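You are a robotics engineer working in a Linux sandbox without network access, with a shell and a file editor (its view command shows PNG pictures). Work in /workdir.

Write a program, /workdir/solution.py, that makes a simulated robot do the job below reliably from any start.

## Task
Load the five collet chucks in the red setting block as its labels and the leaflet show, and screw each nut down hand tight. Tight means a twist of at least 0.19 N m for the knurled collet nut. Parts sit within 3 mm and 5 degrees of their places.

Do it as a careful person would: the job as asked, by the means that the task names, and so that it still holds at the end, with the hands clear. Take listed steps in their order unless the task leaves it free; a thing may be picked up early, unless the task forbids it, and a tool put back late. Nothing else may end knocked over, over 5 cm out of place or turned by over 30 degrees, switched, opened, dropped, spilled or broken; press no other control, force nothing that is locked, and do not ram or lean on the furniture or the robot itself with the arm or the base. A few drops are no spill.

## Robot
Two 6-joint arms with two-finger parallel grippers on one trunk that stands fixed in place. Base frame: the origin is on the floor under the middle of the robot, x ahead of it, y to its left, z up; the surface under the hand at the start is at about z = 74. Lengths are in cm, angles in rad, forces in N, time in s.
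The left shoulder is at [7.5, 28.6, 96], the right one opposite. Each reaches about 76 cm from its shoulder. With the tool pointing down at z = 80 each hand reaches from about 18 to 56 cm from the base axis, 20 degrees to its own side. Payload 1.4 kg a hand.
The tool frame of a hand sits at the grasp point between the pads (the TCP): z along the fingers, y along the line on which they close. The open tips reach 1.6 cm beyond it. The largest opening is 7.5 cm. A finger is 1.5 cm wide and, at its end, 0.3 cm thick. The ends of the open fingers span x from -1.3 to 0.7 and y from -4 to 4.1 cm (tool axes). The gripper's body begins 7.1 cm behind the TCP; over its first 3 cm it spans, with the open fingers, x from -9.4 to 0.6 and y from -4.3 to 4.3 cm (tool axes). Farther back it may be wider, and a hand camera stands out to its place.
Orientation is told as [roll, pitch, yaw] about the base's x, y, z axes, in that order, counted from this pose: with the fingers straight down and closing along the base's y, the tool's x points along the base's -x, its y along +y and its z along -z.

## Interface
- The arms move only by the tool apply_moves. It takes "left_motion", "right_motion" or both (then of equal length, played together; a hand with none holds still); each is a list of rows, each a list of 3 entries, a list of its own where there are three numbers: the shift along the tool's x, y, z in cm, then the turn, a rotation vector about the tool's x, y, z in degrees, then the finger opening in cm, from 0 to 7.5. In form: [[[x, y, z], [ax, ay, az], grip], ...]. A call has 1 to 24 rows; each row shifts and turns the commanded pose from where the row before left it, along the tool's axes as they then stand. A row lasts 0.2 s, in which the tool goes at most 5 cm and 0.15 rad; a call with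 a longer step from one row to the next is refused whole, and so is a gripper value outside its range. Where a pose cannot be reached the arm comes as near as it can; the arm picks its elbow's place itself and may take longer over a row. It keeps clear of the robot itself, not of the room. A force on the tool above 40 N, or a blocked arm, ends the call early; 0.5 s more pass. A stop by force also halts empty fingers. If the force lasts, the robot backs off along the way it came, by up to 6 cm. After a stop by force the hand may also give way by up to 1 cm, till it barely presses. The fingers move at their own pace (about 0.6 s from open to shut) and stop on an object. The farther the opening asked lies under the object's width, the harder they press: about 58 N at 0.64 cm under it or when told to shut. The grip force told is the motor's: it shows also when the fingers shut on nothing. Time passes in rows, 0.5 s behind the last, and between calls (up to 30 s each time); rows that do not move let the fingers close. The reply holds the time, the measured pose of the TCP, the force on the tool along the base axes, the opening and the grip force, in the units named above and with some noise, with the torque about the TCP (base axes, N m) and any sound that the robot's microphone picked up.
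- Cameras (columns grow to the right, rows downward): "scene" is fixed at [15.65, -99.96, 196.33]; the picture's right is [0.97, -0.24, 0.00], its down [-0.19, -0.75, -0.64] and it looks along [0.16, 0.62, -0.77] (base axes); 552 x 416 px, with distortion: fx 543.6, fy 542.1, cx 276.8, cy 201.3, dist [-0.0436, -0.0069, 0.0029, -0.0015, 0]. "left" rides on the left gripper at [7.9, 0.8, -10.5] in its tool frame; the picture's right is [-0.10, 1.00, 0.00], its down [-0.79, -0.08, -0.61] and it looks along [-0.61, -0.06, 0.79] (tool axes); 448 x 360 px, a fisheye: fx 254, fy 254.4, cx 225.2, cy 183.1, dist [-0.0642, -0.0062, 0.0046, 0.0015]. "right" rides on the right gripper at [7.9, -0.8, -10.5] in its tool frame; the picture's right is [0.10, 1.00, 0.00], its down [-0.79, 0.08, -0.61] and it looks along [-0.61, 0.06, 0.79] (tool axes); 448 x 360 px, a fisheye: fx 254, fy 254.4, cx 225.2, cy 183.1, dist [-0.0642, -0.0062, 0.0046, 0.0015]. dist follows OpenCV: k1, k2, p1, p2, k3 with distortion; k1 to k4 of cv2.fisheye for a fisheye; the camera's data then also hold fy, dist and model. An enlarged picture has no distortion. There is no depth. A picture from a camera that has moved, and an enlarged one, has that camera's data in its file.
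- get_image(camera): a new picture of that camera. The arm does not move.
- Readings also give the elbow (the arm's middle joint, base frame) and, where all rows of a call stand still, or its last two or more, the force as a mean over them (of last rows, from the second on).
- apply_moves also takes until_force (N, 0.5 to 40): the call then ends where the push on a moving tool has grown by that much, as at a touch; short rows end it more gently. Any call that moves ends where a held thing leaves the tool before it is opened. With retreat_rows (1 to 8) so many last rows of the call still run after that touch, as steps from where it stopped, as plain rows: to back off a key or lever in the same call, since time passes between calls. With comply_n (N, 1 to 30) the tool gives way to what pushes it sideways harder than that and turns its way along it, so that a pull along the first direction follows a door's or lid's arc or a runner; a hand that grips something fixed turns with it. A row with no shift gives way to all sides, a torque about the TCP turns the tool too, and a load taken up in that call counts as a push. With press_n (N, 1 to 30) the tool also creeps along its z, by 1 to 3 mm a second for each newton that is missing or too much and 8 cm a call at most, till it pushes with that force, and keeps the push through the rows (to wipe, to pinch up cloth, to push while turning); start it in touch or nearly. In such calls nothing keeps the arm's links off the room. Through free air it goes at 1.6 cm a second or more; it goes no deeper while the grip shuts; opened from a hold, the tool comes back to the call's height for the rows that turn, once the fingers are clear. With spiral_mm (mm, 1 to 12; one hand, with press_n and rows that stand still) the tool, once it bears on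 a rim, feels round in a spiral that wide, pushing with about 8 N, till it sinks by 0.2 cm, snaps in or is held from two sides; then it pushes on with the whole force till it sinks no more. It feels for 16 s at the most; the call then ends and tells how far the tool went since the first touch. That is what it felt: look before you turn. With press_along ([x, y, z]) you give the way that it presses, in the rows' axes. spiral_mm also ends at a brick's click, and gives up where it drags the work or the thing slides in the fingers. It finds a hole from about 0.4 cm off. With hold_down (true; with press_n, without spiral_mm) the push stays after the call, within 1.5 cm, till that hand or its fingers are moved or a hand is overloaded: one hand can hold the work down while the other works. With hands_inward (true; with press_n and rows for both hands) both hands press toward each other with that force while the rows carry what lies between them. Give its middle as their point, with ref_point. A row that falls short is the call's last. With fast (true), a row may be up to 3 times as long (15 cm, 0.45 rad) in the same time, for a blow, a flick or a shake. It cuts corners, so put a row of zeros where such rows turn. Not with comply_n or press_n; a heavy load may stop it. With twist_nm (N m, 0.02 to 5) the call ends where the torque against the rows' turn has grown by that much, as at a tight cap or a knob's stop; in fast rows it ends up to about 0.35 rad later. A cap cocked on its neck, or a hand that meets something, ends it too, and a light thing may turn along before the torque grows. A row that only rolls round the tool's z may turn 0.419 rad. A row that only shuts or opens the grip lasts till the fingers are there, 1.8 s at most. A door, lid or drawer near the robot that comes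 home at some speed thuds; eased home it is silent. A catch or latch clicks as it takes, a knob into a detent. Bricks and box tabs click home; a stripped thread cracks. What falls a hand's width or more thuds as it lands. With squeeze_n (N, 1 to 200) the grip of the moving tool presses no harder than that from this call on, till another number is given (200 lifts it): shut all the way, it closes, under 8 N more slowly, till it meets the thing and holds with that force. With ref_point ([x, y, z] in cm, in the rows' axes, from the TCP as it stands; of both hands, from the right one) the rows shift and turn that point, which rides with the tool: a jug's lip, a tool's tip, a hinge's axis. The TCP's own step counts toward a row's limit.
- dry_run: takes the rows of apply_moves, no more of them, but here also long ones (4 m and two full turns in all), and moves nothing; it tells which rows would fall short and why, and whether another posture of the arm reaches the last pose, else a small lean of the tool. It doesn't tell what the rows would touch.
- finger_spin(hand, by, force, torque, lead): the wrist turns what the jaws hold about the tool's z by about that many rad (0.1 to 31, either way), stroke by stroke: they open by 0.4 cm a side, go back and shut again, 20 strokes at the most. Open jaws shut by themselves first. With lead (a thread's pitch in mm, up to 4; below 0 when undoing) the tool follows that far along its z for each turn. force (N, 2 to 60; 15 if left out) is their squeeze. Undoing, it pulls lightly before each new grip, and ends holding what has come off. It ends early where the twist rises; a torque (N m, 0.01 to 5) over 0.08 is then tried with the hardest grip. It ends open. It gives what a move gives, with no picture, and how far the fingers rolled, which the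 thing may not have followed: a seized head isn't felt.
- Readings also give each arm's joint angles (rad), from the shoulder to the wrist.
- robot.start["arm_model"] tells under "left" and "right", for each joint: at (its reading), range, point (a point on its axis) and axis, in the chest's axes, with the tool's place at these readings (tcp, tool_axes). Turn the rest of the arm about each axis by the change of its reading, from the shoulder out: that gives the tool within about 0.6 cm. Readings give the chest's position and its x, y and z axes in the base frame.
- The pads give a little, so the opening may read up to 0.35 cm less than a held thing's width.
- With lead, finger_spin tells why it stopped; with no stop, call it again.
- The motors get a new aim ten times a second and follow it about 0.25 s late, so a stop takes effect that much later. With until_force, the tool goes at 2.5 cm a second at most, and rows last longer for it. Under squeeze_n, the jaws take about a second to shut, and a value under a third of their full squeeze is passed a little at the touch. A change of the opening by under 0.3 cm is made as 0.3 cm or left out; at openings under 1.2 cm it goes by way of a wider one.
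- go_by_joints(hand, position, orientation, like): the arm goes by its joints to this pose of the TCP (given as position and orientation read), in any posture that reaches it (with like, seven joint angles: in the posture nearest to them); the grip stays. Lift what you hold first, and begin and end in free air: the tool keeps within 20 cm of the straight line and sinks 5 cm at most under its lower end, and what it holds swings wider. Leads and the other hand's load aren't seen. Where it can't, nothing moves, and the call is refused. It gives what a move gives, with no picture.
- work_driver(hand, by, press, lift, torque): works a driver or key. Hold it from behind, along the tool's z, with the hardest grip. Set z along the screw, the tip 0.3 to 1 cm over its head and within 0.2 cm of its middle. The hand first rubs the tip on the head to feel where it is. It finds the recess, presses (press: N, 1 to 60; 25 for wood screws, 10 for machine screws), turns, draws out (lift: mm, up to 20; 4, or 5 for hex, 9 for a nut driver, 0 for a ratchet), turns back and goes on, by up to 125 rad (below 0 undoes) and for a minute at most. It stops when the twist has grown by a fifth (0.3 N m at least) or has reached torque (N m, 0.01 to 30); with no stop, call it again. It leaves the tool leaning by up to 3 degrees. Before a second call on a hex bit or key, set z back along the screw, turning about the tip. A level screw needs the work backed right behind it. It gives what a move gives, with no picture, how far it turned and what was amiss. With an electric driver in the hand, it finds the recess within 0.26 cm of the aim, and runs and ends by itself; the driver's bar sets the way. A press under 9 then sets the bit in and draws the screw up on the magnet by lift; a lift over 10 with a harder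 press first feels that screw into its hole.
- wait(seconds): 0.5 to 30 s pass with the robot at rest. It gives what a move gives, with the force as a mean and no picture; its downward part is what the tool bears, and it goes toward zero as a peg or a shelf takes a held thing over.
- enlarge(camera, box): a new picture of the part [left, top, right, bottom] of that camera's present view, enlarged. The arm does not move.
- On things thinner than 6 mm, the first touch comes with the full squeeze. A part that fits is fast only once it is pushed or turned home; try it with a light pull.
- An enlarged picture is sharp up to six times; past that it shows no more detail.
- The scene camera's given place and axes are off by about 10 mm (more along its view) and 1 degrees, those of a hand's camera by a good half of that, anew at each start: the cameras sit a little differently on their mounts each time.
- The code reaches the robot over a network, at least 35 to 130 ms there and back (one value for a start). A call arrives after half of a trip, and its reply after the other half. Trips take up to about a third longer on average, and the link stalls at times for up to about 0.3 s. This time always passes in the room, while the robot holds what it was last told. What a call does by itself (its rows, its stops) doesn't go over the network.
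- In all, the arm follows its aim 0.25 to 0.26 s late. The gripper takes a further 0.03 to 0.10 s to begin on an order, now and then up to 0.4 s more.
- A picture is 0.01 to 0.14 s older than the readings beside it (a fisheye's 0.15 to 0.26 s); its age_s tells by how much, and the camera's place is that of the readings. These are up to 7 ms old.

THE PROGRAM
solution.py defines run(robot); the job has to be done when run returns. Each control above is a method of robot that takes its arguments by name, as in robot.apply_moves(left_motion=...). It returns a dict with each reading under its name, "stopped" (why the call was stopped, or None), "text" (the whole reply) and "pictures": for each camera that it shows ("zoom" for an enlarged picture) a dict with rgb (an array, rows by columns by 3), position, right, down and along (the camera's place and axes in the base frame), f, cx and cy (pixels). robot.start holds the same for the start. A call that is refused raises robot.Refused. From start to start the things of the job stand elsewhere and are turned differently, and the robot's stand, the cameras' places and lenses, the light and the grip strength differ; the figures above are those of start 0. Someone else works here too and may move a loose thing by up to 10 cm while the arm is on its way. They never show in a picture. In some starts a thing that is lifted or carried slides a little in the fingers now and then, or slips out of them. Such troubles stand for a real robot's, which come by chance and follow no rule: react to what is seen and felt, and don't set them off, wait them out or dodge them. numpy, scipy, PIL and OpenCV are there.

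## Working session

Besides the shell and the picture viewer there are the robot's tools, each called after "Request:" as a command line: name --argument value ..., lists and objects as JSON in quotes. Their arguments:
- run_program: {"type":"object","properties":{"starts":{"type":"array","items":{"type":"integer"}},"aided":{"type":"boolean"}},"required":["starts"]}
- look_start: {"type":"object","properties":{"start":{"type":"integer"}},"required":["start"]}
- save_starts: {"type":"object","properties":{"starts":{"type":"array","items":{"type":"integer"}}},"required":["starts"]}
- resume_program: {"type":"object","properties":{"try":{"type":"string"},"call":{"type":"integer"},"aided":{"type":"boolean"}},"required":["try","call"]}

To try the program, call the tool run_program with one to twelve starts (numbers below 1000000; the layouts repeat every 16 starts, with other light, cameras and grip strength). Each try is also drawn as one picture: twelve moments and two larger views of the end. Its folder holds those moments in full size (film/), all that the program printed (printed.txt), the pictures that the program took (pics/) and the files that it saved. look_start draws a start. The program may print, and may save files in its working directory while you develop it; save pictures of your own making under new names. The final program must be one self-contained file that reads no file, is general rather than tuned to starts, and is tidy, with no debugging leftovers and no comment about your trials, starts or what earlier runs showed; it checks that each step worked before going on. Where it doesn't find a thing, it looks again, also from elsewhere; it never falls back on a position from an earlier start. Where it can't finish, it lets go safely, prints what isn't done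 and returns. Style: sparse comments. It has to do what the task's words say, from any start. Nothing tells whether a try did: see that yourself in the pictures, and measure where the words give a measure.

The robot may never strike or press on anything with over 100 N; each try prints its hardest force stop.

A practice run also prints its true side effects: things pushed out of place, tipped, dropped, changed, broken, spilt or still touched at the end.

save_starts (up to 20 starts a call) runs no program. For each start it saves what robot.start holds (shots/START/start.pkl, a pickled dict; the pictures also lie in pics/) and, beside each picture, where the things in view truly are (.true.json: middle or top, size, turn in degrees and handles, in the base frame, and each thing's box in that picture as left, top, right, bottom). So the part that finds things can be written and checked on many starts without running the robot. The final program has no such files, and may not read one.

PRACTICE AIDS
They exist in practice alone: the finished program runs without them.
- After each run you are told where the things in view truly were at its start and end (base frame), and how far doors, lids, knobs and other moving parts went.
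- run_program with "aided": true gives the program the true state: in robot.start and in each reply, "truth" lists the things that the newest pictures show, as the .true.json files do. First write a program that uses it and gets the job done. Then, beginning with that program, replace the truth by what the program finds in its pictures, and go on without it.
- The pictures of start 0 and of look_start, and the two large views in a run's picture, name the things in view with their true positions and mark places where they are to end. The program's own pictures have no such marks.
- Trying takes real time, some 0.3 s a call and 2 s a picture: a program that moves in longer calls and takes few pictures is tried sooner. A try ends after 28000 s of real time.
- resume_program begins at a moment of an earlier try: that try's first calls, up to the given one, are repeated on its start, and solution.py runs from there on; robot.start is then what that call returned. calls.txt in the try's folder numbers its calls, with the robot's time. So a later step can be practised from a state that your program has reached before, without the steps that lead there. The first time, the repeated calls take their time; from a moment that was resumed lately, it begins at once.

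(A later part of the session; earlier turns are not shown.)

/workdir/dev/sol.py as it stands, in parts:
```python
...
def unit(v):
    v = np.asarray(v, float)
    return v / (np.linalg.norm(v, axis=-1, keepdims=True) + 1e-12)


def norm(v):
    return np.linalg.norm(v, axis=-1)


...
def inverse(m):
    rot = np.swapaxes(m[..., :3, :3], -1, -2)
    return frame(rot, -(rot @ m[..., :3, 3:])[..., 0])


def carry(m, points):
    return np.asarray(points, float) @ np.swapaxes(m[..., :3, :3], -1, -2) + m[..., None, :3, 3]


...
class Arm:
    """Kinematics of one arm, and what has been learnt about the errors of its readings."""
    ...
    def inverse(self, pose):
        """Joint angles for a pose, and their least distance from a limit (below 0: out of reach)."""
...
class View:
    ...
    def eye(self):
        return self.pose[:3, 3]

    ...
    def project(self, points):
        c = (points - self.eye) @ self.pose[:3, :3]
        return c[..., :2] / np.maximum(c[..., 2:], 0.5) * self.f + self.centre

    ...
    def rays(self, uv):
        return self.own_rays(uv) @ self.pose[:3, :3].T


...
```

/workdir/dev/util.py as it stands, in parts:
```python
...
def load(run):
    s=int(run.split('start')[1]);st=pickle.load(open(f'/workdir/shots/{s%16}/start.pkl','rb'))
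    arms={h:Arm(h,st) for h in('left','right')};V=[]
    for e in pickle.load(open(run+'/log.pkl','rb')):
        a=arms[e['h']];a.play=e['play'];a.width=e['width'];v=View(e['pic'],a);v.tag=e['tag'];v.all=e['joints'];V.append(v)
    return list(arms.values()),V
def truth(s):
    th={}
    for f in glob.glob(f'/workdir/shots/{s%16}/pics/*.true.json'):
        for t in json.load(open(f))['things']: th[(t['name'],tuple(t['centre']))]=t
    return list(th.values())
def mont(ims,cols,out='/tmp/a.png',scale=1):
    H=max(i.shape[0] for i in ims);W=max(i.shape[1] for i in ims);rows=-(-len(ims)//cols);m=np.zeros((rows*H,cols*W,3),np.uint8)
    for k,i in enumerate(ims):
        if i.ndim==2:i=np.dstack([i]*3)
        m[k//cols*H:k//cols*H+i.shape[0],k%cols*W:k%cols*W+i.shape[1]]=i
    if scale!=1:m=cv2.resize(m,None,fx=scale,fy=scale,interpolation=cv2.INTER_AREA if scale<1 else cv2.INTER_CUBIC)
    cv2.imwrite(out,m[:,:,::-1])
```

View /tmp/a.png

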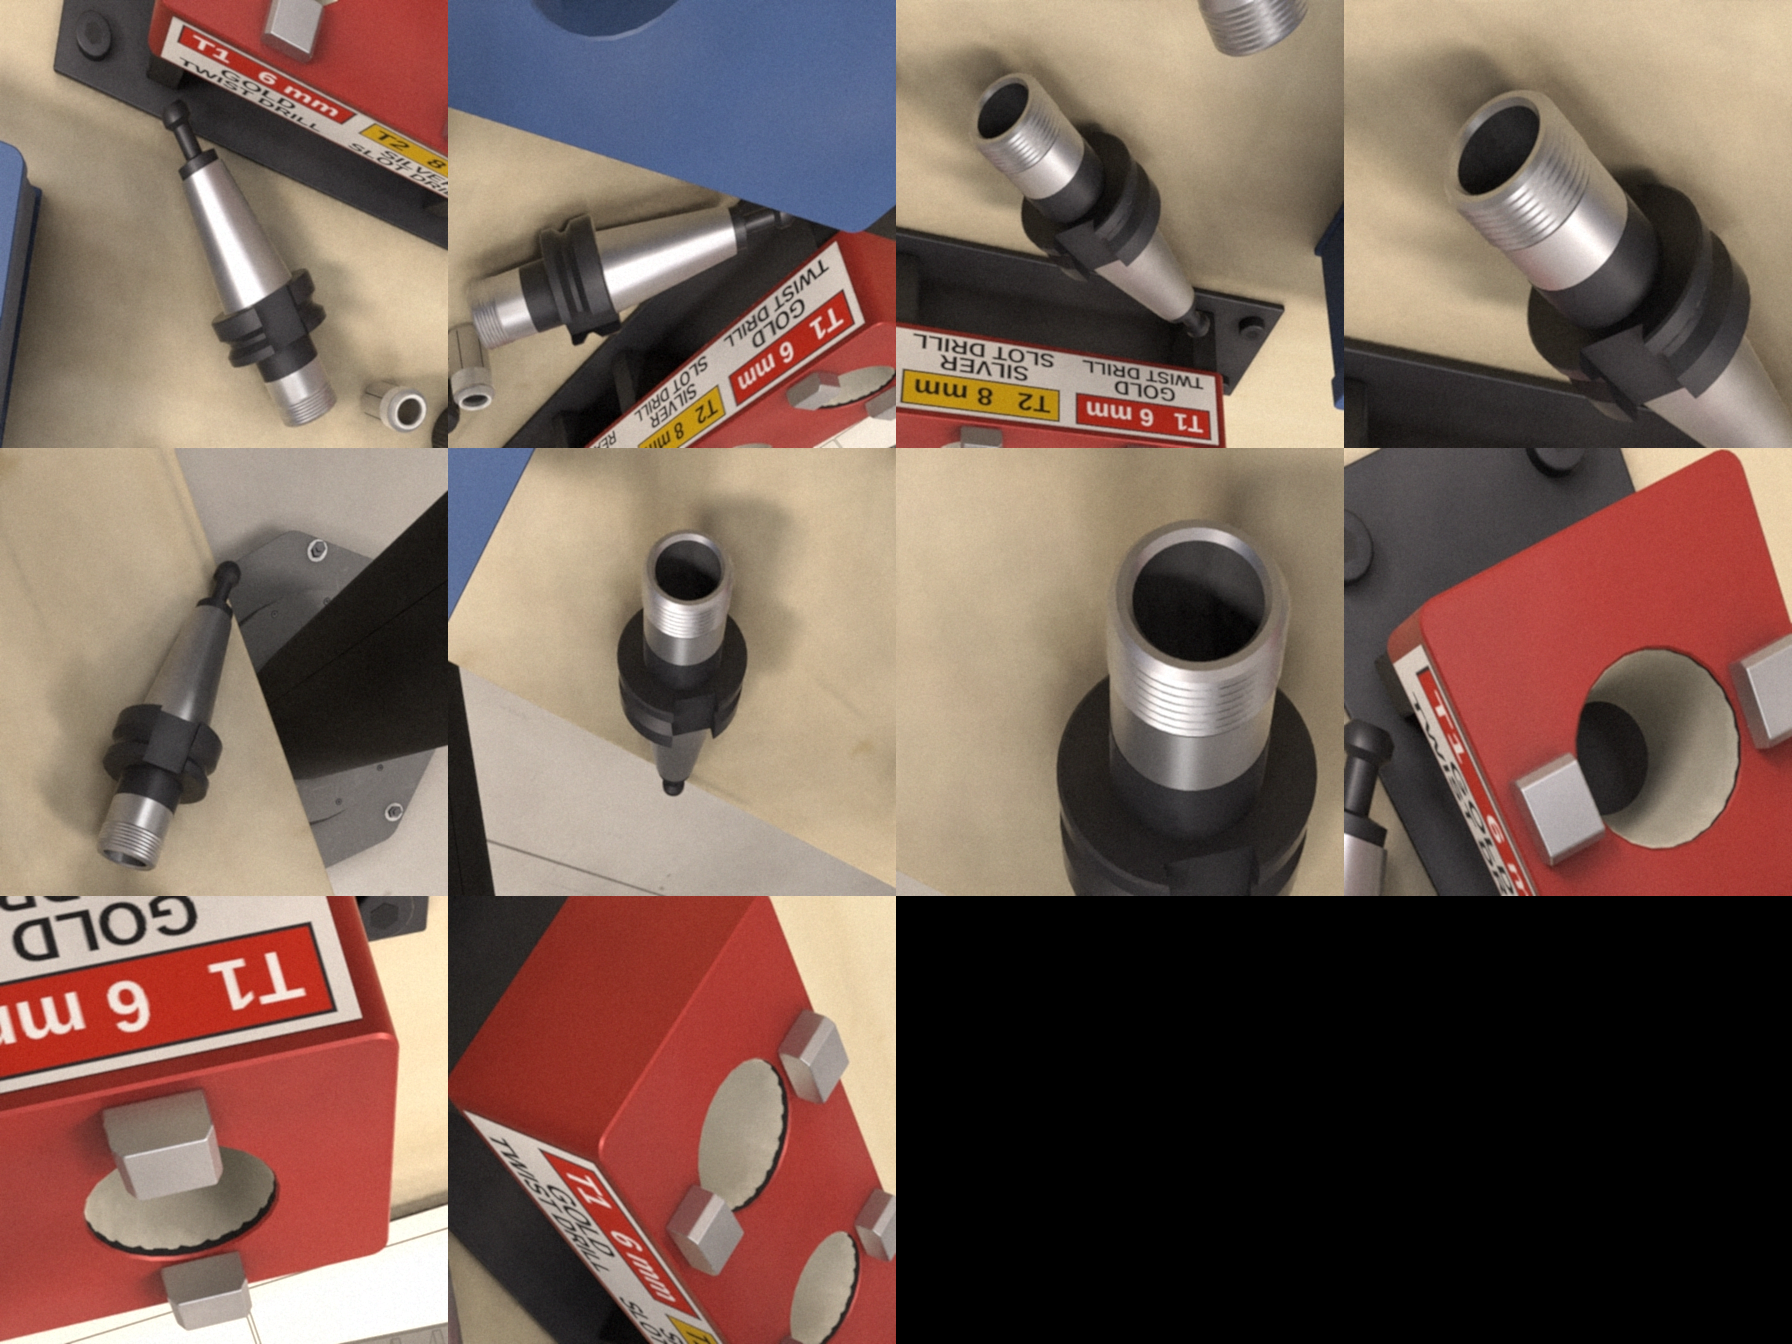

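View /tmp/b.png

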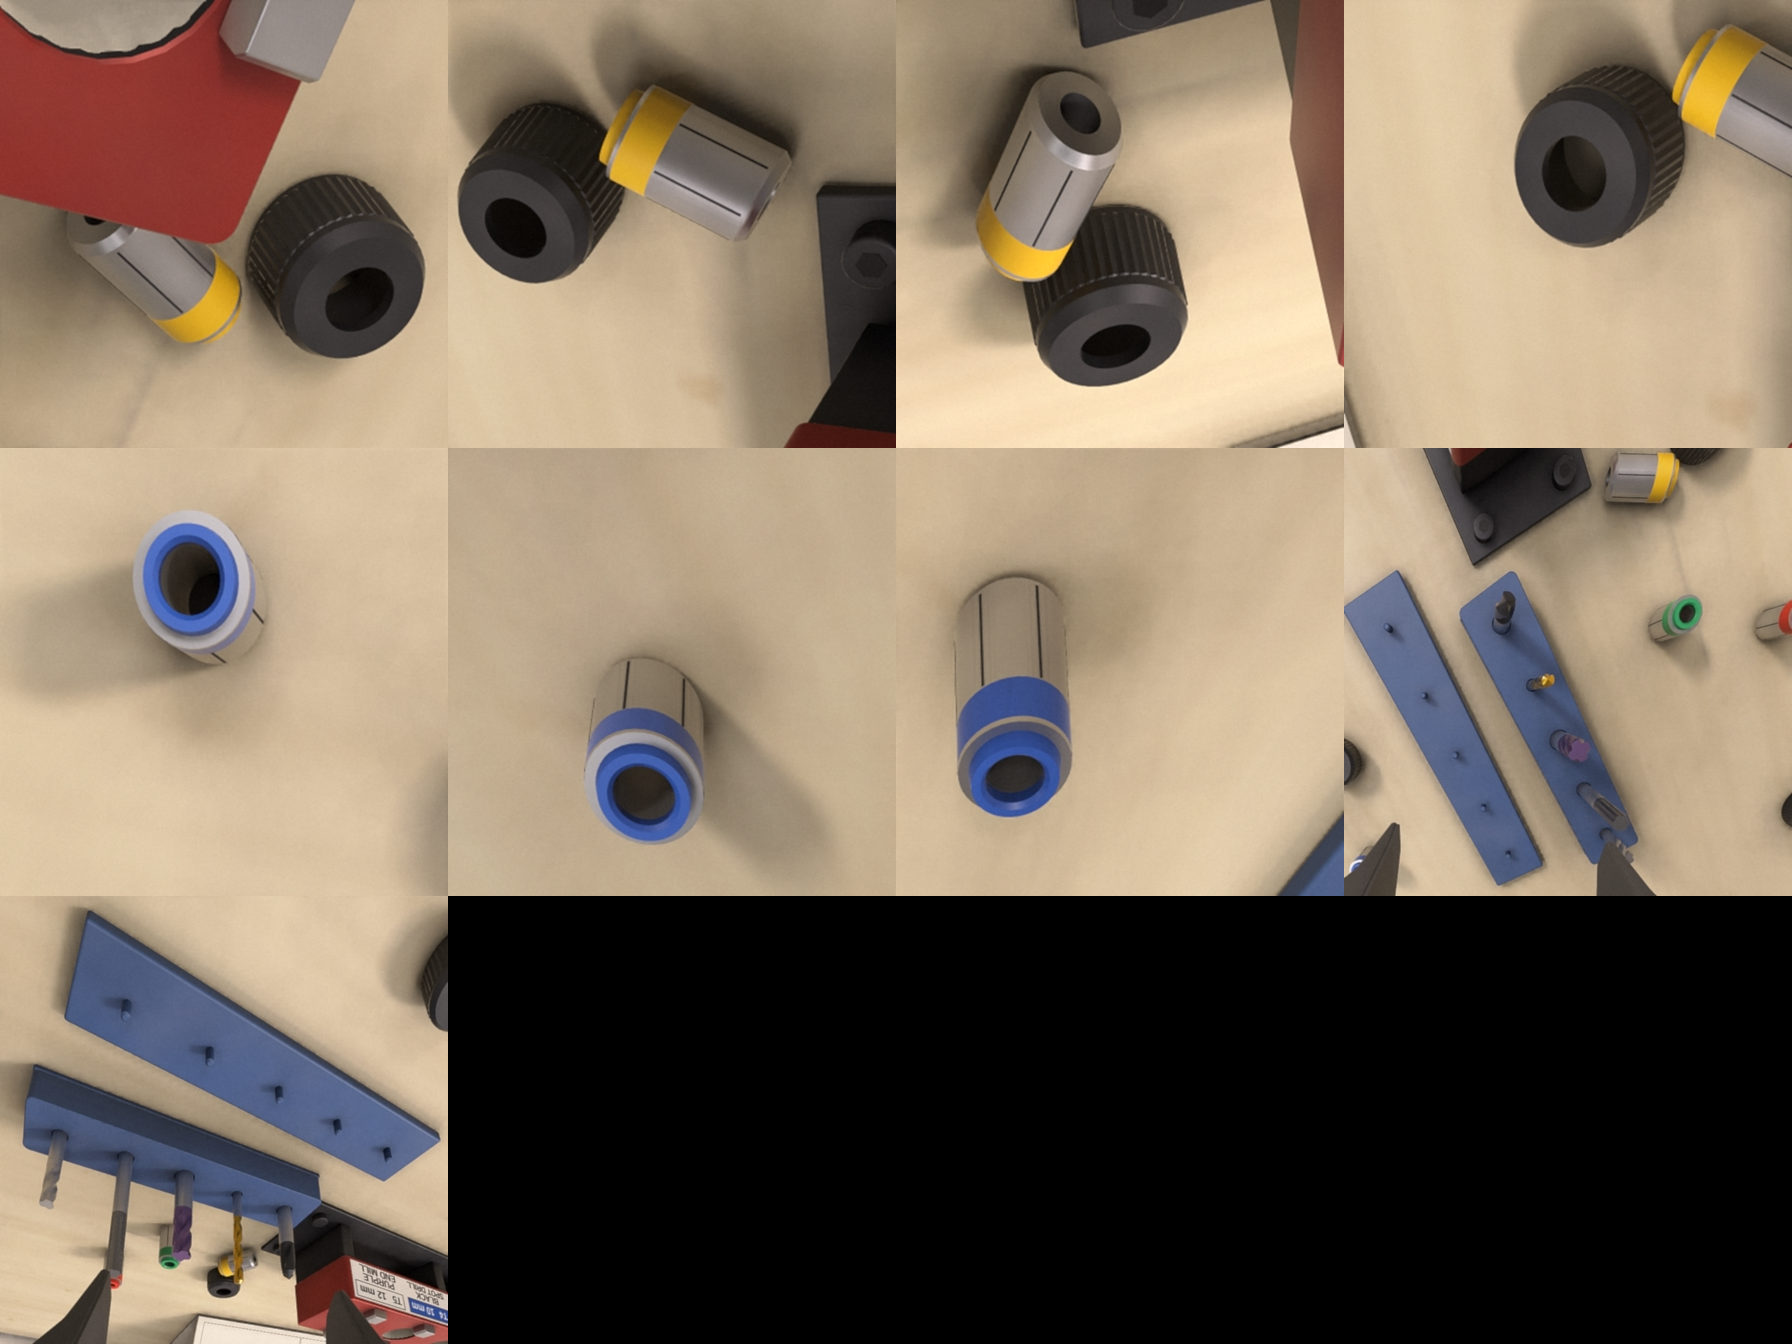

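```bash
cd /workdir/dev; cat > g1.py <<'E'
from util import *
log,cal=pickle.load(open(f'/workdir/runs/006_start0/geo.pkl','rb'))
L=[e for e in log if e['tag']!='survey']
mont([e['rgb'] for e in L if e['tag'] in('cutter',)]+[e['rgb'] for e in L if e['tag'] in('cuttertop',)],5,'/tmp/a.png',.8)
log,cal=pickle.load(open(f'/workdir/runs/006_start1/geo.pkl','rb'))
L=[e for e in log if e['tag']!='survey']
mont([e['rgb'] for e in L],5,'/tmp/b.png',.85)
E
python3 g1.py
```

```text
(no output)
```

View /tmp/a.png

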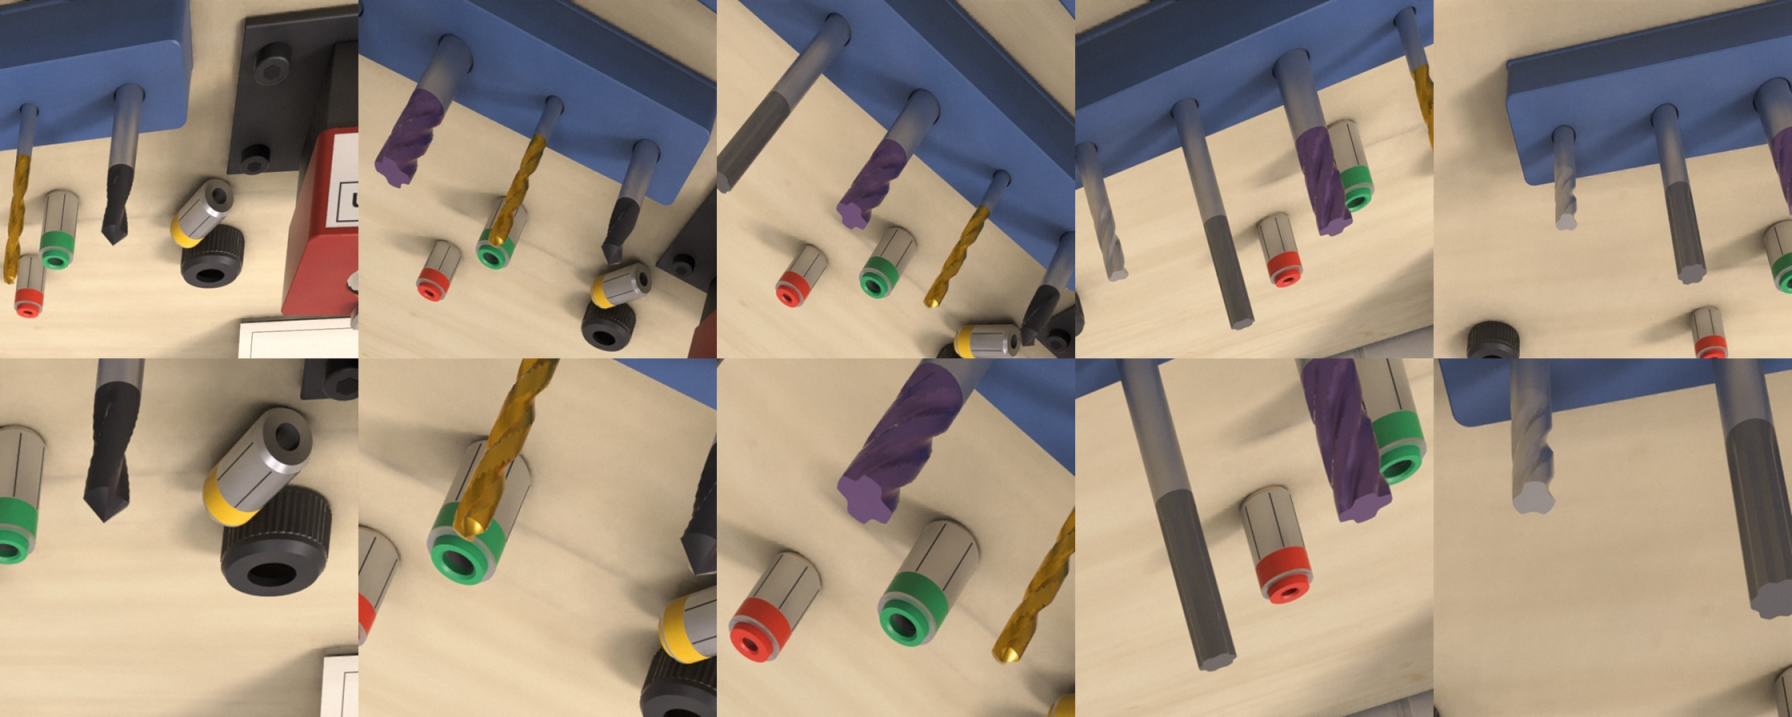

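View /tmp/b.png

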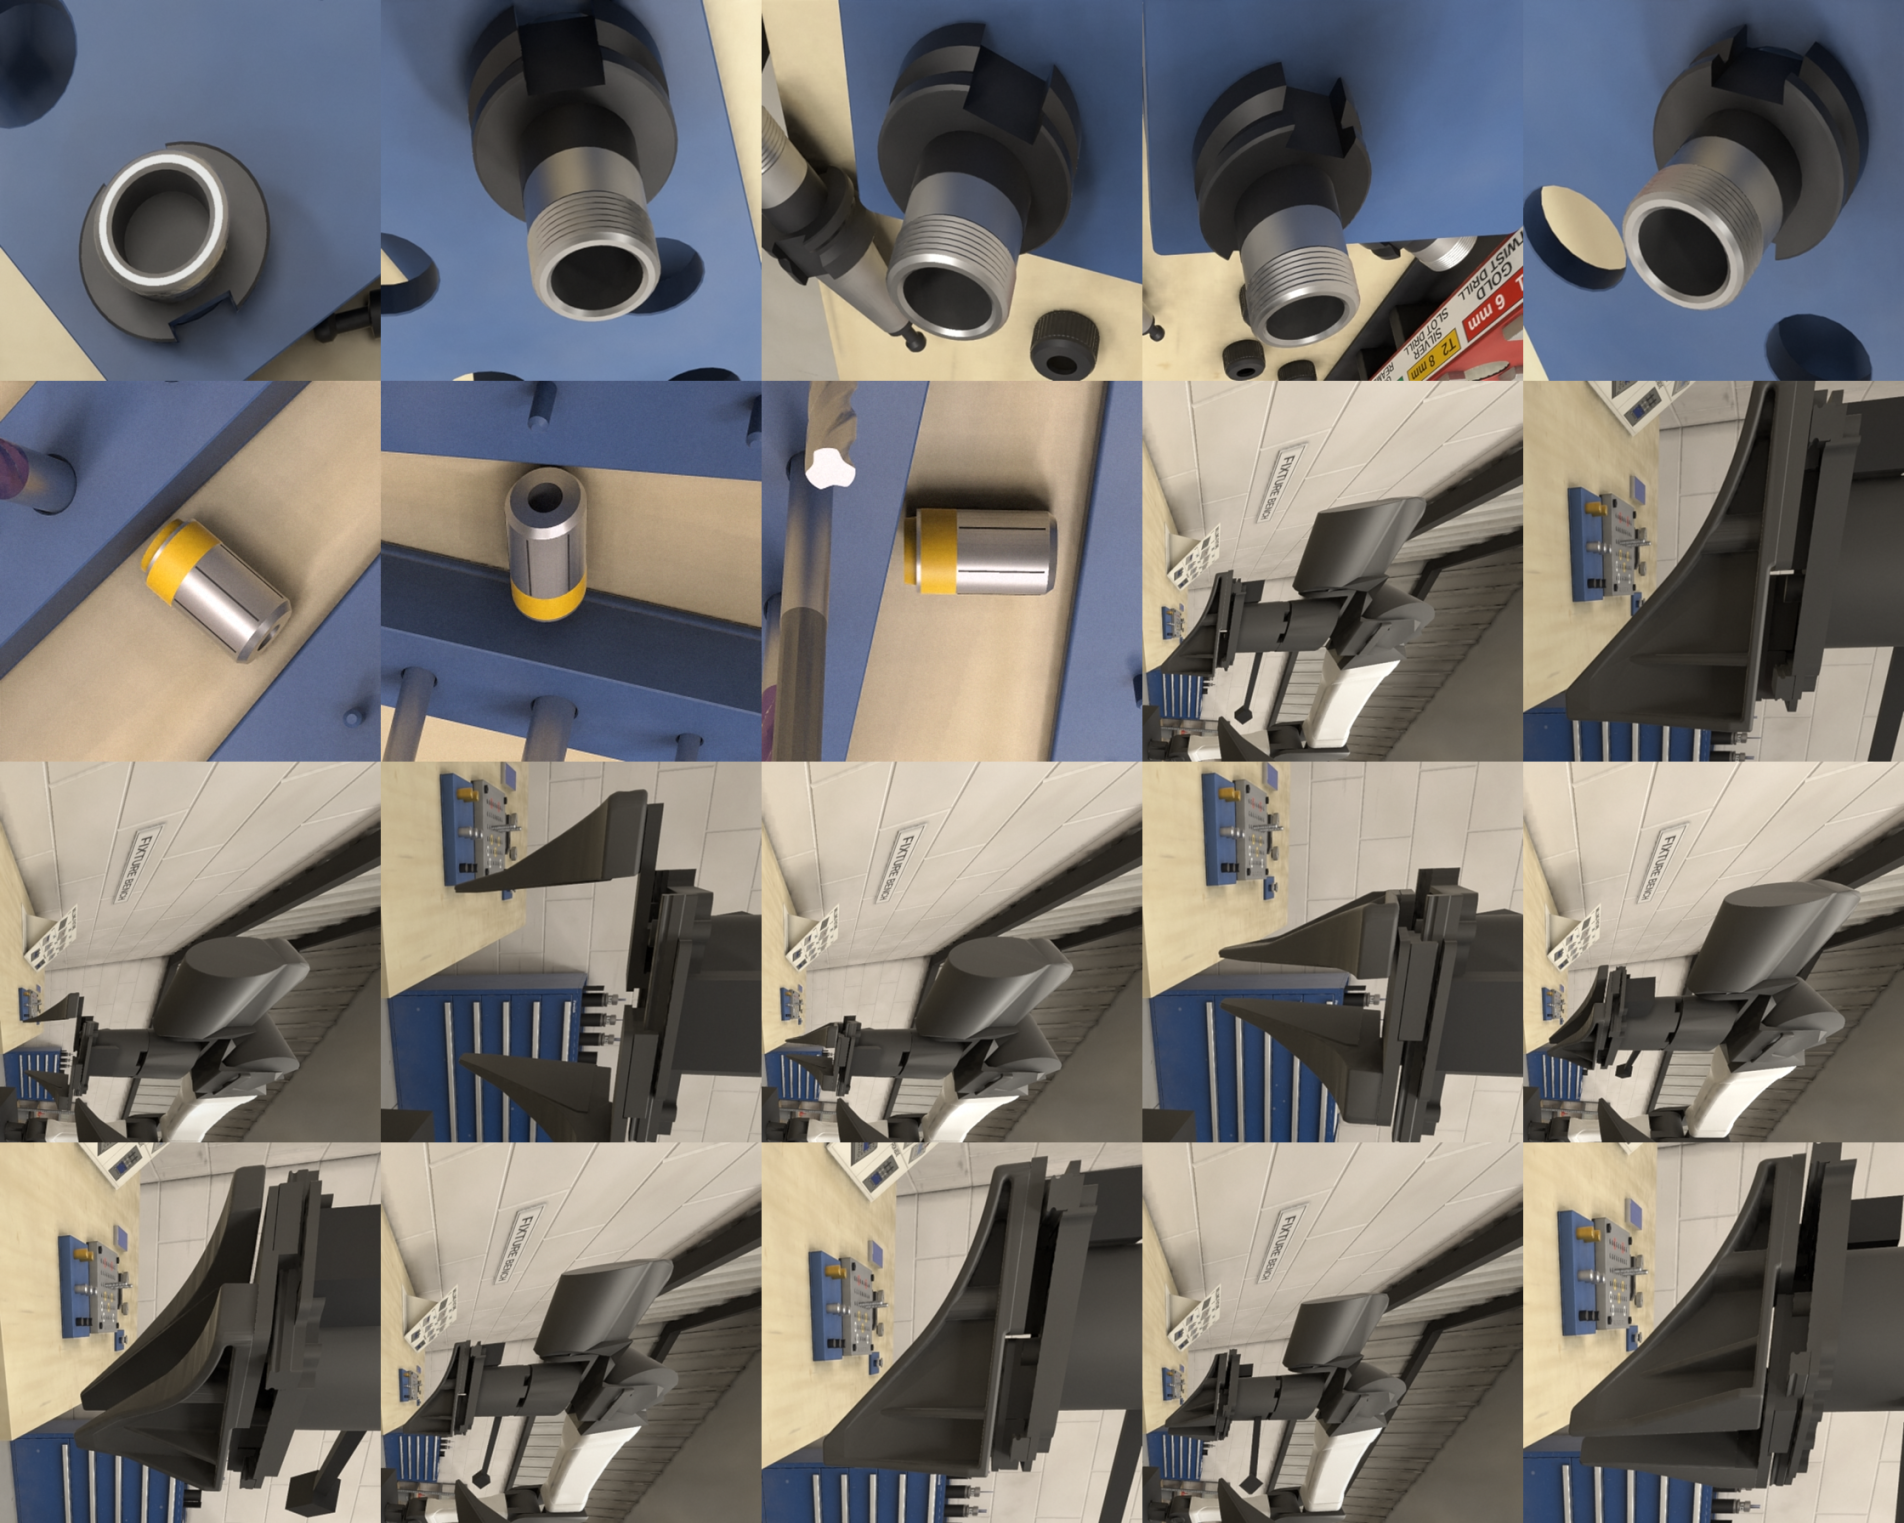

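```bash
cd /workdir/dev; cat >> util.py <<'E'
class FV(View):
    def __init__(s,e,arm=None):
        s.rgb=e['rgb'];s.f=e['f'];s.centre=e['centre'];s.pose=e['pose'].copy();s.size=np.array(s.rgb.shape[1::-1]);s.tag=e.get('tag');s.e=e;s.arm=arm
        s.joints=e.get('joints');s.play=e.get('play');s.width=e.get('width',7.5)
def geo(s):
    log,cal=pickle.load(open(f'/workdir/runs/006_start{s}/geo.pkl','rb'));st=pickle.load(open(f'/workdir/shots/{s%16}/start.pkl','rb'))
    arms={h:Arm(h,st) for h in('left','right')}
    for h,a in arms.items(): a.offsets,a.mount,a.sag=cal[h]
    return [FV(e,arms[e['h']]) for e in log]
def rectify(v,o,ex,ey,xr,yr,res=80,grid=0.5,gain=1):
    xs=np.arange(xr[0],xr[1],1/res);ys=np.arange(yr[1],yr[0],-1/res)
    P=o+xs[None,:,None]*ex+ys[:,None,None]*ey
    uv=v.project(P).astype(np.float32);im=cv2.remap(v.rgb,uv,None,cv2.INTER_CUBIC)
    if gain!=1: im=(255*(im/255.)**(1/gain)).astype(np.uint8)
    ov=im.copy()
    for x in np.arange(np.ceil(xr[0]/grid)*grid,xr[1],grid):
        c=int(round((x-xr[0])*res));cv2.line(ov,(c,0),(c,len(ys)),(0,255,0) if abs(x-round(x))<1e-6 else (0,160,255),1)
    for y in np.arange(np.ceil(yr[0]/grid)*grid,yr[1],grid):
        c=int(round((yr[1]-y)*res));cv2.line(ov,(0,c),(len(xs),c),(0,255,0) if abs(y-round(y))<1e-6 else (0,160,255),1)
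    im=cv2.addWeighted(im,.72,ov,.28,0)
    st=max(1,int(np.ceil(30/res)))
    for x in range(int(np.ceil(xr[0])),int(xr[1])+1,st): cv2.putText(im,str(x),(int((x-xr[0])*res)+2,12),0,.45,(255,0,255),1)
    for y in range(int(np.ceil(yr[0])),int(yr[1])+1,st): cv2.putText(im,str(y),(2,int((yr[1]-y)*res)-2),0,.45,(255,0,255),1)
    return im
E
cat > g2.py <<'E'
from util import *
for s in (0,1):
  for t in truth(s): print(s,{k:v for k,v in t.items() if k!='box'})
E
python3 g2.py | cut -c1-260; cat /workdir/shots/0/pics/*scene*.true.json | head -c 1200
```

```text
0 {'name': 'collet chuck', 'centre': [26.6, 31.9, 75.9], 'size': [4.6, 4.3, 12.5], 'yaw': -30.0, 'tilt': 77, 'foot_top_z': [72.4, 79.5]}
0 {'name': 'red collet', 'centre': [63.2, -41.4, 75.8], 'size': [1.9, 1.9, 3.6], 'yaw': 23.0, 'tilt': 0, 'foot_top_z': [74.0, 77.6]}
0 {'name': 'gold twist drill', 'centre': [47.3, -37.4, 79.0], 'size': [0.6, 0.6, 9.3], 'yaw': -86.0, 'tilt': 0, 'foot_top_z': [74.4, 83.7]}
0 {'name': 'collet chuck', 'centre': [41.9, 37.4, 76.2], 'size': [4.6, 4.3, 12.5], 'yaw': -117.0, 'tilt': 90, 'foot_top_z': [74.0, 78.3]}
0 {'name': 'yellow collet', 'centre': [57.3, -30.6, 74.9], 'size': [1.9, 1.9, 3.6], 'yaw': 61.0, 'tilt': 90, 'foot_top_z': [73.6, 76.3]}
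0 {'name': 'silver slot drill', 'centre': [48.1, -49.3, 78.0], 'size': [0.8, 0.8, 7.2], 'yaw': -86.0, 'tilt': 0, 'foot_top_z': [74.4, 81.6]}
0 {'name': 'collet chuck', 'centre': [42.7, 0.8, 76.2], 'size': [4.6, 4.3, 12.5], 'yaw': -44.0, 'tilt': 90, 'foot_top_z': [74.0, 78.3]}
0 {'name': 'green collet', 'centre': [56.8, -38.1, 75.8], 'size': [1.9, 1.9, 3.6], 'yaw': -51.0, 'tilt': 0, 'foot_top_z': [74.0, 77.6]}
0 {'name': 'grey reamer', 'centre': [47.9, -45.3, 79.6], 'size': [0.9, 0.9, 10.5], 'yaw': -86.0, 'tilt': 0, 'foot_top_z': [74.4, 84.9]}
0 {'name': 'collet chuck', 'centre': [28.1, -1.7, 75.9], 'size': [4.6, 4.3, 12.5], 'yaw': 134.0, 'tilt': 77, 'foot_top_z': [72.4, 79.5]}
0 {'name': 'blue collet', 'centre': [29.9, -43.1, 75.8], 'size': [1.9, 1.9, 3.6], 'yaw': -128.0, 'tilt': 0, 'foot_top_z': [74.0, 77.6]}
0 {'name': 'black spot drill', 'centre': [47.0, -33.4, 78.4], 'size': [1.0, 1.0, 8.0], 'yaw': -86.0, 'tilt': 0, 'foot_top_z': [74.4, 82.4]}
0 {'name': 'collet chuck', 'centre': [57.0, 24.5, 75.9], 'size': [4.6, 4.3, 12.5], 'yaw': 113.0, 'tilt': 77, 'foot_top_z': [72.4, 79.5]}
0 {'name': 'white collet', 'centre': [39.8, -7.7, 75.8], 'size': [1.9, 1.9, 3.6], 'yaw': -10.0, 'tilt': 0, 'foot_top_z': [74.0, 77.6]}
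0 {'name': 'purple end mill', 'centre': [47.6, -41.4, 78.5], 'size': [1.2, 1.2, 8.3], 'yaw': -86.0, 'tilt': 0, 'foot_top_z': [74.4, 82.7]}
0 {'name': 'knurled collet nut', 'centre': [61.3, -29.7, 75.1], 'size': [3.5, 3.5, 2.2], 'yaw': -138.0, 'tilt': 0, 'foot_top_z': [74.0, 76.2]}
1 {'name': 'collet chuck', 'centre': [40.3, 26.1, 75.9], 'size': [4.6, 4.3, 12.5], 'yaw': 63.0, 'tilt': 77, 'foot_top_z': [72.4, 79.5]}
1 {'name': 'red collet', 'centre': [62.5, -8.8, 75.8], 'size': [1.9, 1.9, 3.6], 'yaw': 78.0, 'tilt': 0, 'foot_top_z': [74.0, 77.6]}
1 {'name': 'gold twist drill', 'centre': [50.5, -19.2, 79.0], 'size': [0.6, 0.6, 9.3], 'yaw': -101.0, 'tilt': 0, 'foot_top_z': [74.4, 83.7]}
1 {'name': 'collet chuck', 'centre': [32.7, 33.1, 81.0], 'size': [4.6, 4.3, 12.5], 'yaw': -13.0, 'tilt': 0, 'foot_top_z': [74.8, 87.3]}
1 {'name': 'yellow collet', 'centre': [45.3, -23.6, 75.0], 'size': [1.9, 1.9, 3.6], 'yaw': -90.0, 'tilt': 91, 'foot_top_z': [73.7, 76.2]}
1 {'name': 'silver slot drill', 'centre': [48.2, -31.0, 78.0], 'size': [0.8, 0.8, 7.2], 'yaw': -101.0, 'tilt': 0, 'foot_top_z': [74.4, 81.6]}
1 {'name': 'collet chuck', 'centre': [26.4, 20.1, 76.2], 'size': [4.6, 4.3, 12.5], 'yaw': -147.0, 'tilt': 90, 'foot_top_z': [74.0, 78.3]}
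1 {'name': 'green collet', 'centre': [60.6, -3.5, 75.8], 'size': [1.9, 1.9, 3.6], 'yaw': -149.0, 'tilt': 0, 'foot_top_z': [74.0, 77.6]}
1 {'name': 'grey reamer', 'centre': [49.0, -27.1, 79.6], 'size': [0.9, 0.9, 10.5], 'yaw': -101.0, 'tilt': 0, 'foot_top_z': [74.4, 84.9]}
1 {'name': 'collet chuck', 'centre': [38.2, 59.5, 76.2], 'size': [4.6, 4.3, 12.5], 'yaw': -86.0, 'tilt': 90, 'foot_top_z': [74.0, 78.3]}
1 {'name': 'blue collet', 'centre': [34.0, -7.9, 75.8], 'size': [1.9, 1.9, 3.6], 'yaw': -33.0, 'tilt': 0, 'foot_top_z': [74.0, 77.6]}
1 {'name': 'black spot drill', 'centre': [51.3, -15.3, 78.4], 'size': [1.0, 1.0, 8.0], 'yaw': -101.0, 'tilt': 0, 'foot_top_z': [74.4, 82.4]}
1 {'name': 'collet chuck', 'centre': [52.2, 38.2, 76.2], 'size': [4.6, 4.3, 12.5], 'yaw': 8.0, 'tilt': 90, 'foot_top_z': [74.0, 78.3]}
1 {'name': 'white collet', 'centre': [26.6, -18.7, 75.8], 'size': [1.9, 1.9, 3.6], 'yaw': 159.0, 'tilt': 0, 'foot_top_z': [74.0, 77.6]}
1 {'name': 'purple end mill', 'centre': [49.8, -23.1, 78.5], 'size': [1.2, 1.2, 8.3], 'yaw': -101.0, 'tilt': 0, 'foot_top_z': [74.4, 82.7]}
1 {'name': 'knurled collet nut', 'centre': [37.3, 16.2, 75.1], 'size': [3.5, 3.5, 2.2], 'yaw': 150.0, 'tilt': 0, 'foot_top_z': [74.0, 76.2]}
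{"time_s": 0.0, "things": [{"name": "collet chuck", "centre": [26.6, 31.9, 75.9], "size": [4.6, 4.3, 12.5], "yaw": -30.0, "tilt": 77, "foot_top_z": [72.4, 79.5], "box": [200, 123, 216, 143]}, {"name": "red collet", "centre": [63.2, -41.4, 75.8], "size": [1.9, 1.9, 3.6], "yaw": 23.0, "tilt": 0, "foot_top_z": [74.0, 77.6], "box": [398, 295, 408, 307]}, {"name": "gold twist drill", "centre": [47.3, -37.4, 79.0], "size": [0.6, 0.6, 9.3], "yaw": -86.0, "tilt": 0, "foot_top_z": [74.4, 83.7], "box": [337, 284, 342, 300]}, {"name": "collet chuck", "centre": [41.9, 37.4, 76.2], "size": [4.6, 4.3, 12.5], "yaw": -117.0, "tilt": 90, "foot_top_z": [74.0, 78.3], "box": [251, 105, 272, 116]}, {"name": "yellow collet", "centre": [57.3, -30.6, 74.9], "size": [1.9, 1.9, 3.6], "yaw": 61.0, "tilt": 90, "foot_top_z": [73.6, 76.3], "box": [359, 267, 373, 277]}, {"name": "silver slot drill", "centre": [48.1, -49.3, 78.0], "size": [0.8, 0.8, 7.2], "yaw": -86.0, "tilt": 0, "foot_top_z": [74.4, 81.6], "box": [355, 330, 361, 343]}, {"name": "collet chuck", "centre": [42.7, 0.8, 76.2], "size": [4.6, 4.3, 12.5], "yaw": -44.0, "tilt": 90, "foot_top_z": [74.0, 78.3], "box": [268, 177, 295, 209]}, {"name": "green
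```

```bash
cd /workdir/dev; cat > g2.py <<'E'
from util import *
V=geo(0)
def onz(v,uv,z):
    r=v.rays(uv);return v.eye+r*(z-v.eye[2])/r[2]
v=V[43]
a=onz(v,[175,104],76.15);b=onz(v,[308,418],76.15);ax=unit(b-a);c=(a+b)/2;print(a,b,norm(b-a),c)
ims=[]
for v in (V[43],V[44]):
    ey=unit(np.cross(v.eye-c,ax))
    ims.append(rectify(v,c-6.25*ax,ax,ey,(-.5,13),(-2.7,2.7),130,gain=1.8))
mont(ims,1)
E
python3 g2.py
```

```text
[47.21  4.06 76.15] [38.12 -4.23 76.15] 12.307746331106662 [42.67 -0.08 76.15]
```

View /tmp/a.png

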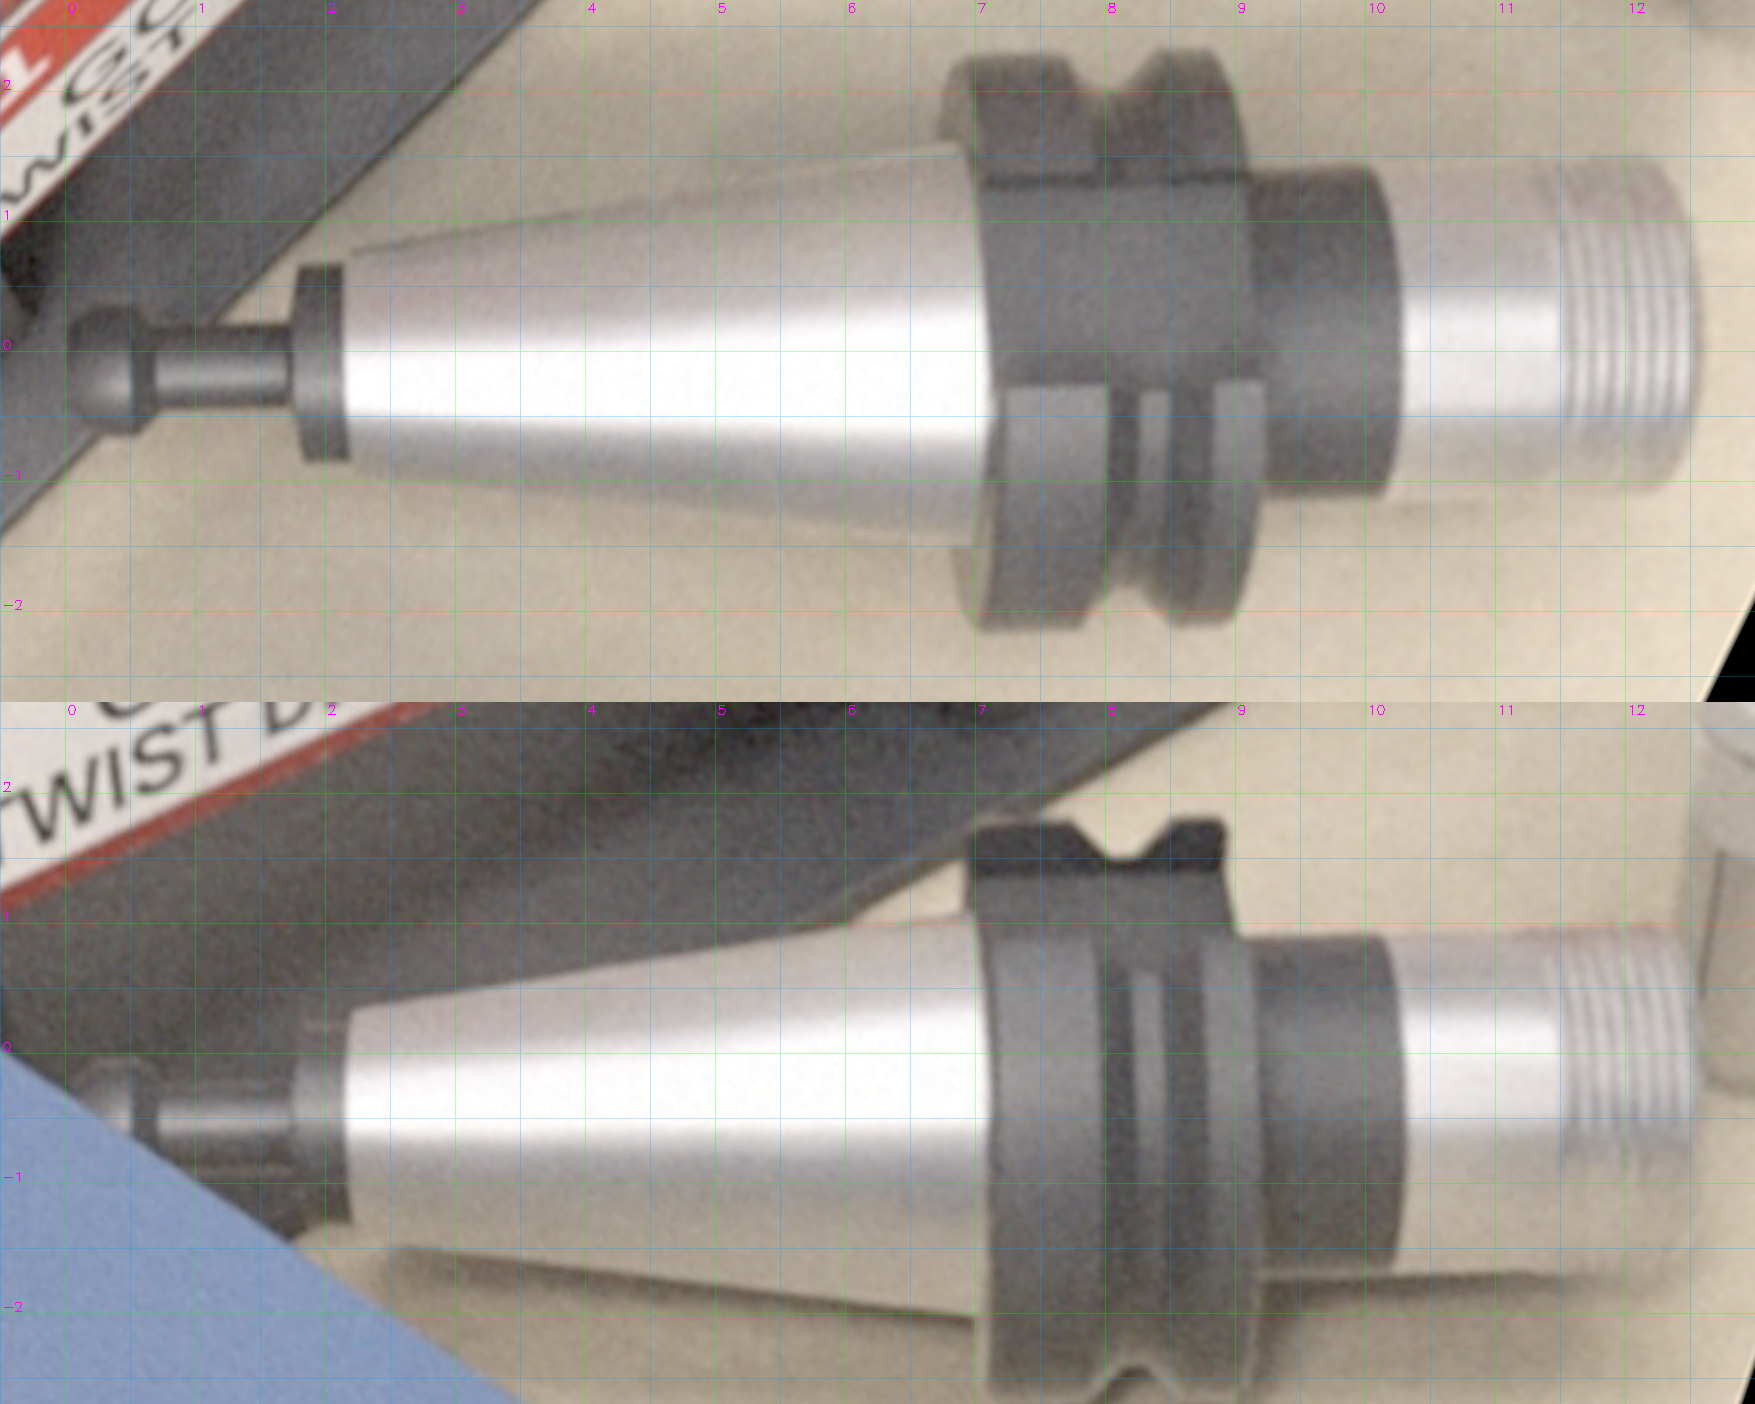

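```bash
cd /workdir/dev; cat > g2.py <<'E'
from util import *
V=geo(1)
for i in range(32,44):
    T,w=V[i].e['tools']['right'];print(i,w,carry(inverse(T),[V[i].eye])[0])
ims=[]
def side(i,xr,yr,res,y=None):
    T,w=V[i].e['tools']['right'];e=carry(inverse(T),[V[i].eye])[0];y=np.sign(e[1])*w/2 if y is None else y
    return rectify(V[i],carry(T,[[0,y,0]])[0],T[:3,0],-T[:3,2],xr,yr,res,1,2.2)
def front(i,xr,yr,res,x=0):
    T,w=V[i].e['tools']['right']
    return rectify(V[i],carry(T,[[x,0,0]])[0],T[:3,1],-T[:3,2],xr,yr,res,1,2.2)
mont([side(41,(-11,3),(-2,11),45),front(35,(-7,7),(-2,11),45,-1),front(37,(-7,7),(-2,11),45,-1),side(40,(-16,12),(-2,28),21,0),front(34,(-14,14),(-2,28),21,-4.4),side(43,(-11,3),(-2,11),45)],3)
E
python3 g2.py
```

```text
32 7.51 [-3.88 30.   -5.61]
33 7.51 [-3.88 30.   -5.61]
34 7.51 [-29.77  -4.16  -5.92]
35 7.51 [-29.77  -4.16  -5.92]
36 2.04 [-29.72  -4.33  -5.81]
37 2.04 [-29.72  -4.33  -5.81]
38 2.04 [-24.27  17.43  -5.46]
39 2.04 [-24.27  17.43  -5.46]
40 2.04 [-4.09 29.72 -5.69]
41 2.04 [-4.09 29.72 -5.69]
42 2.04 [15.89 25.36 -5.98]
43 2.04 [15.89 25.36 -5.98]
```

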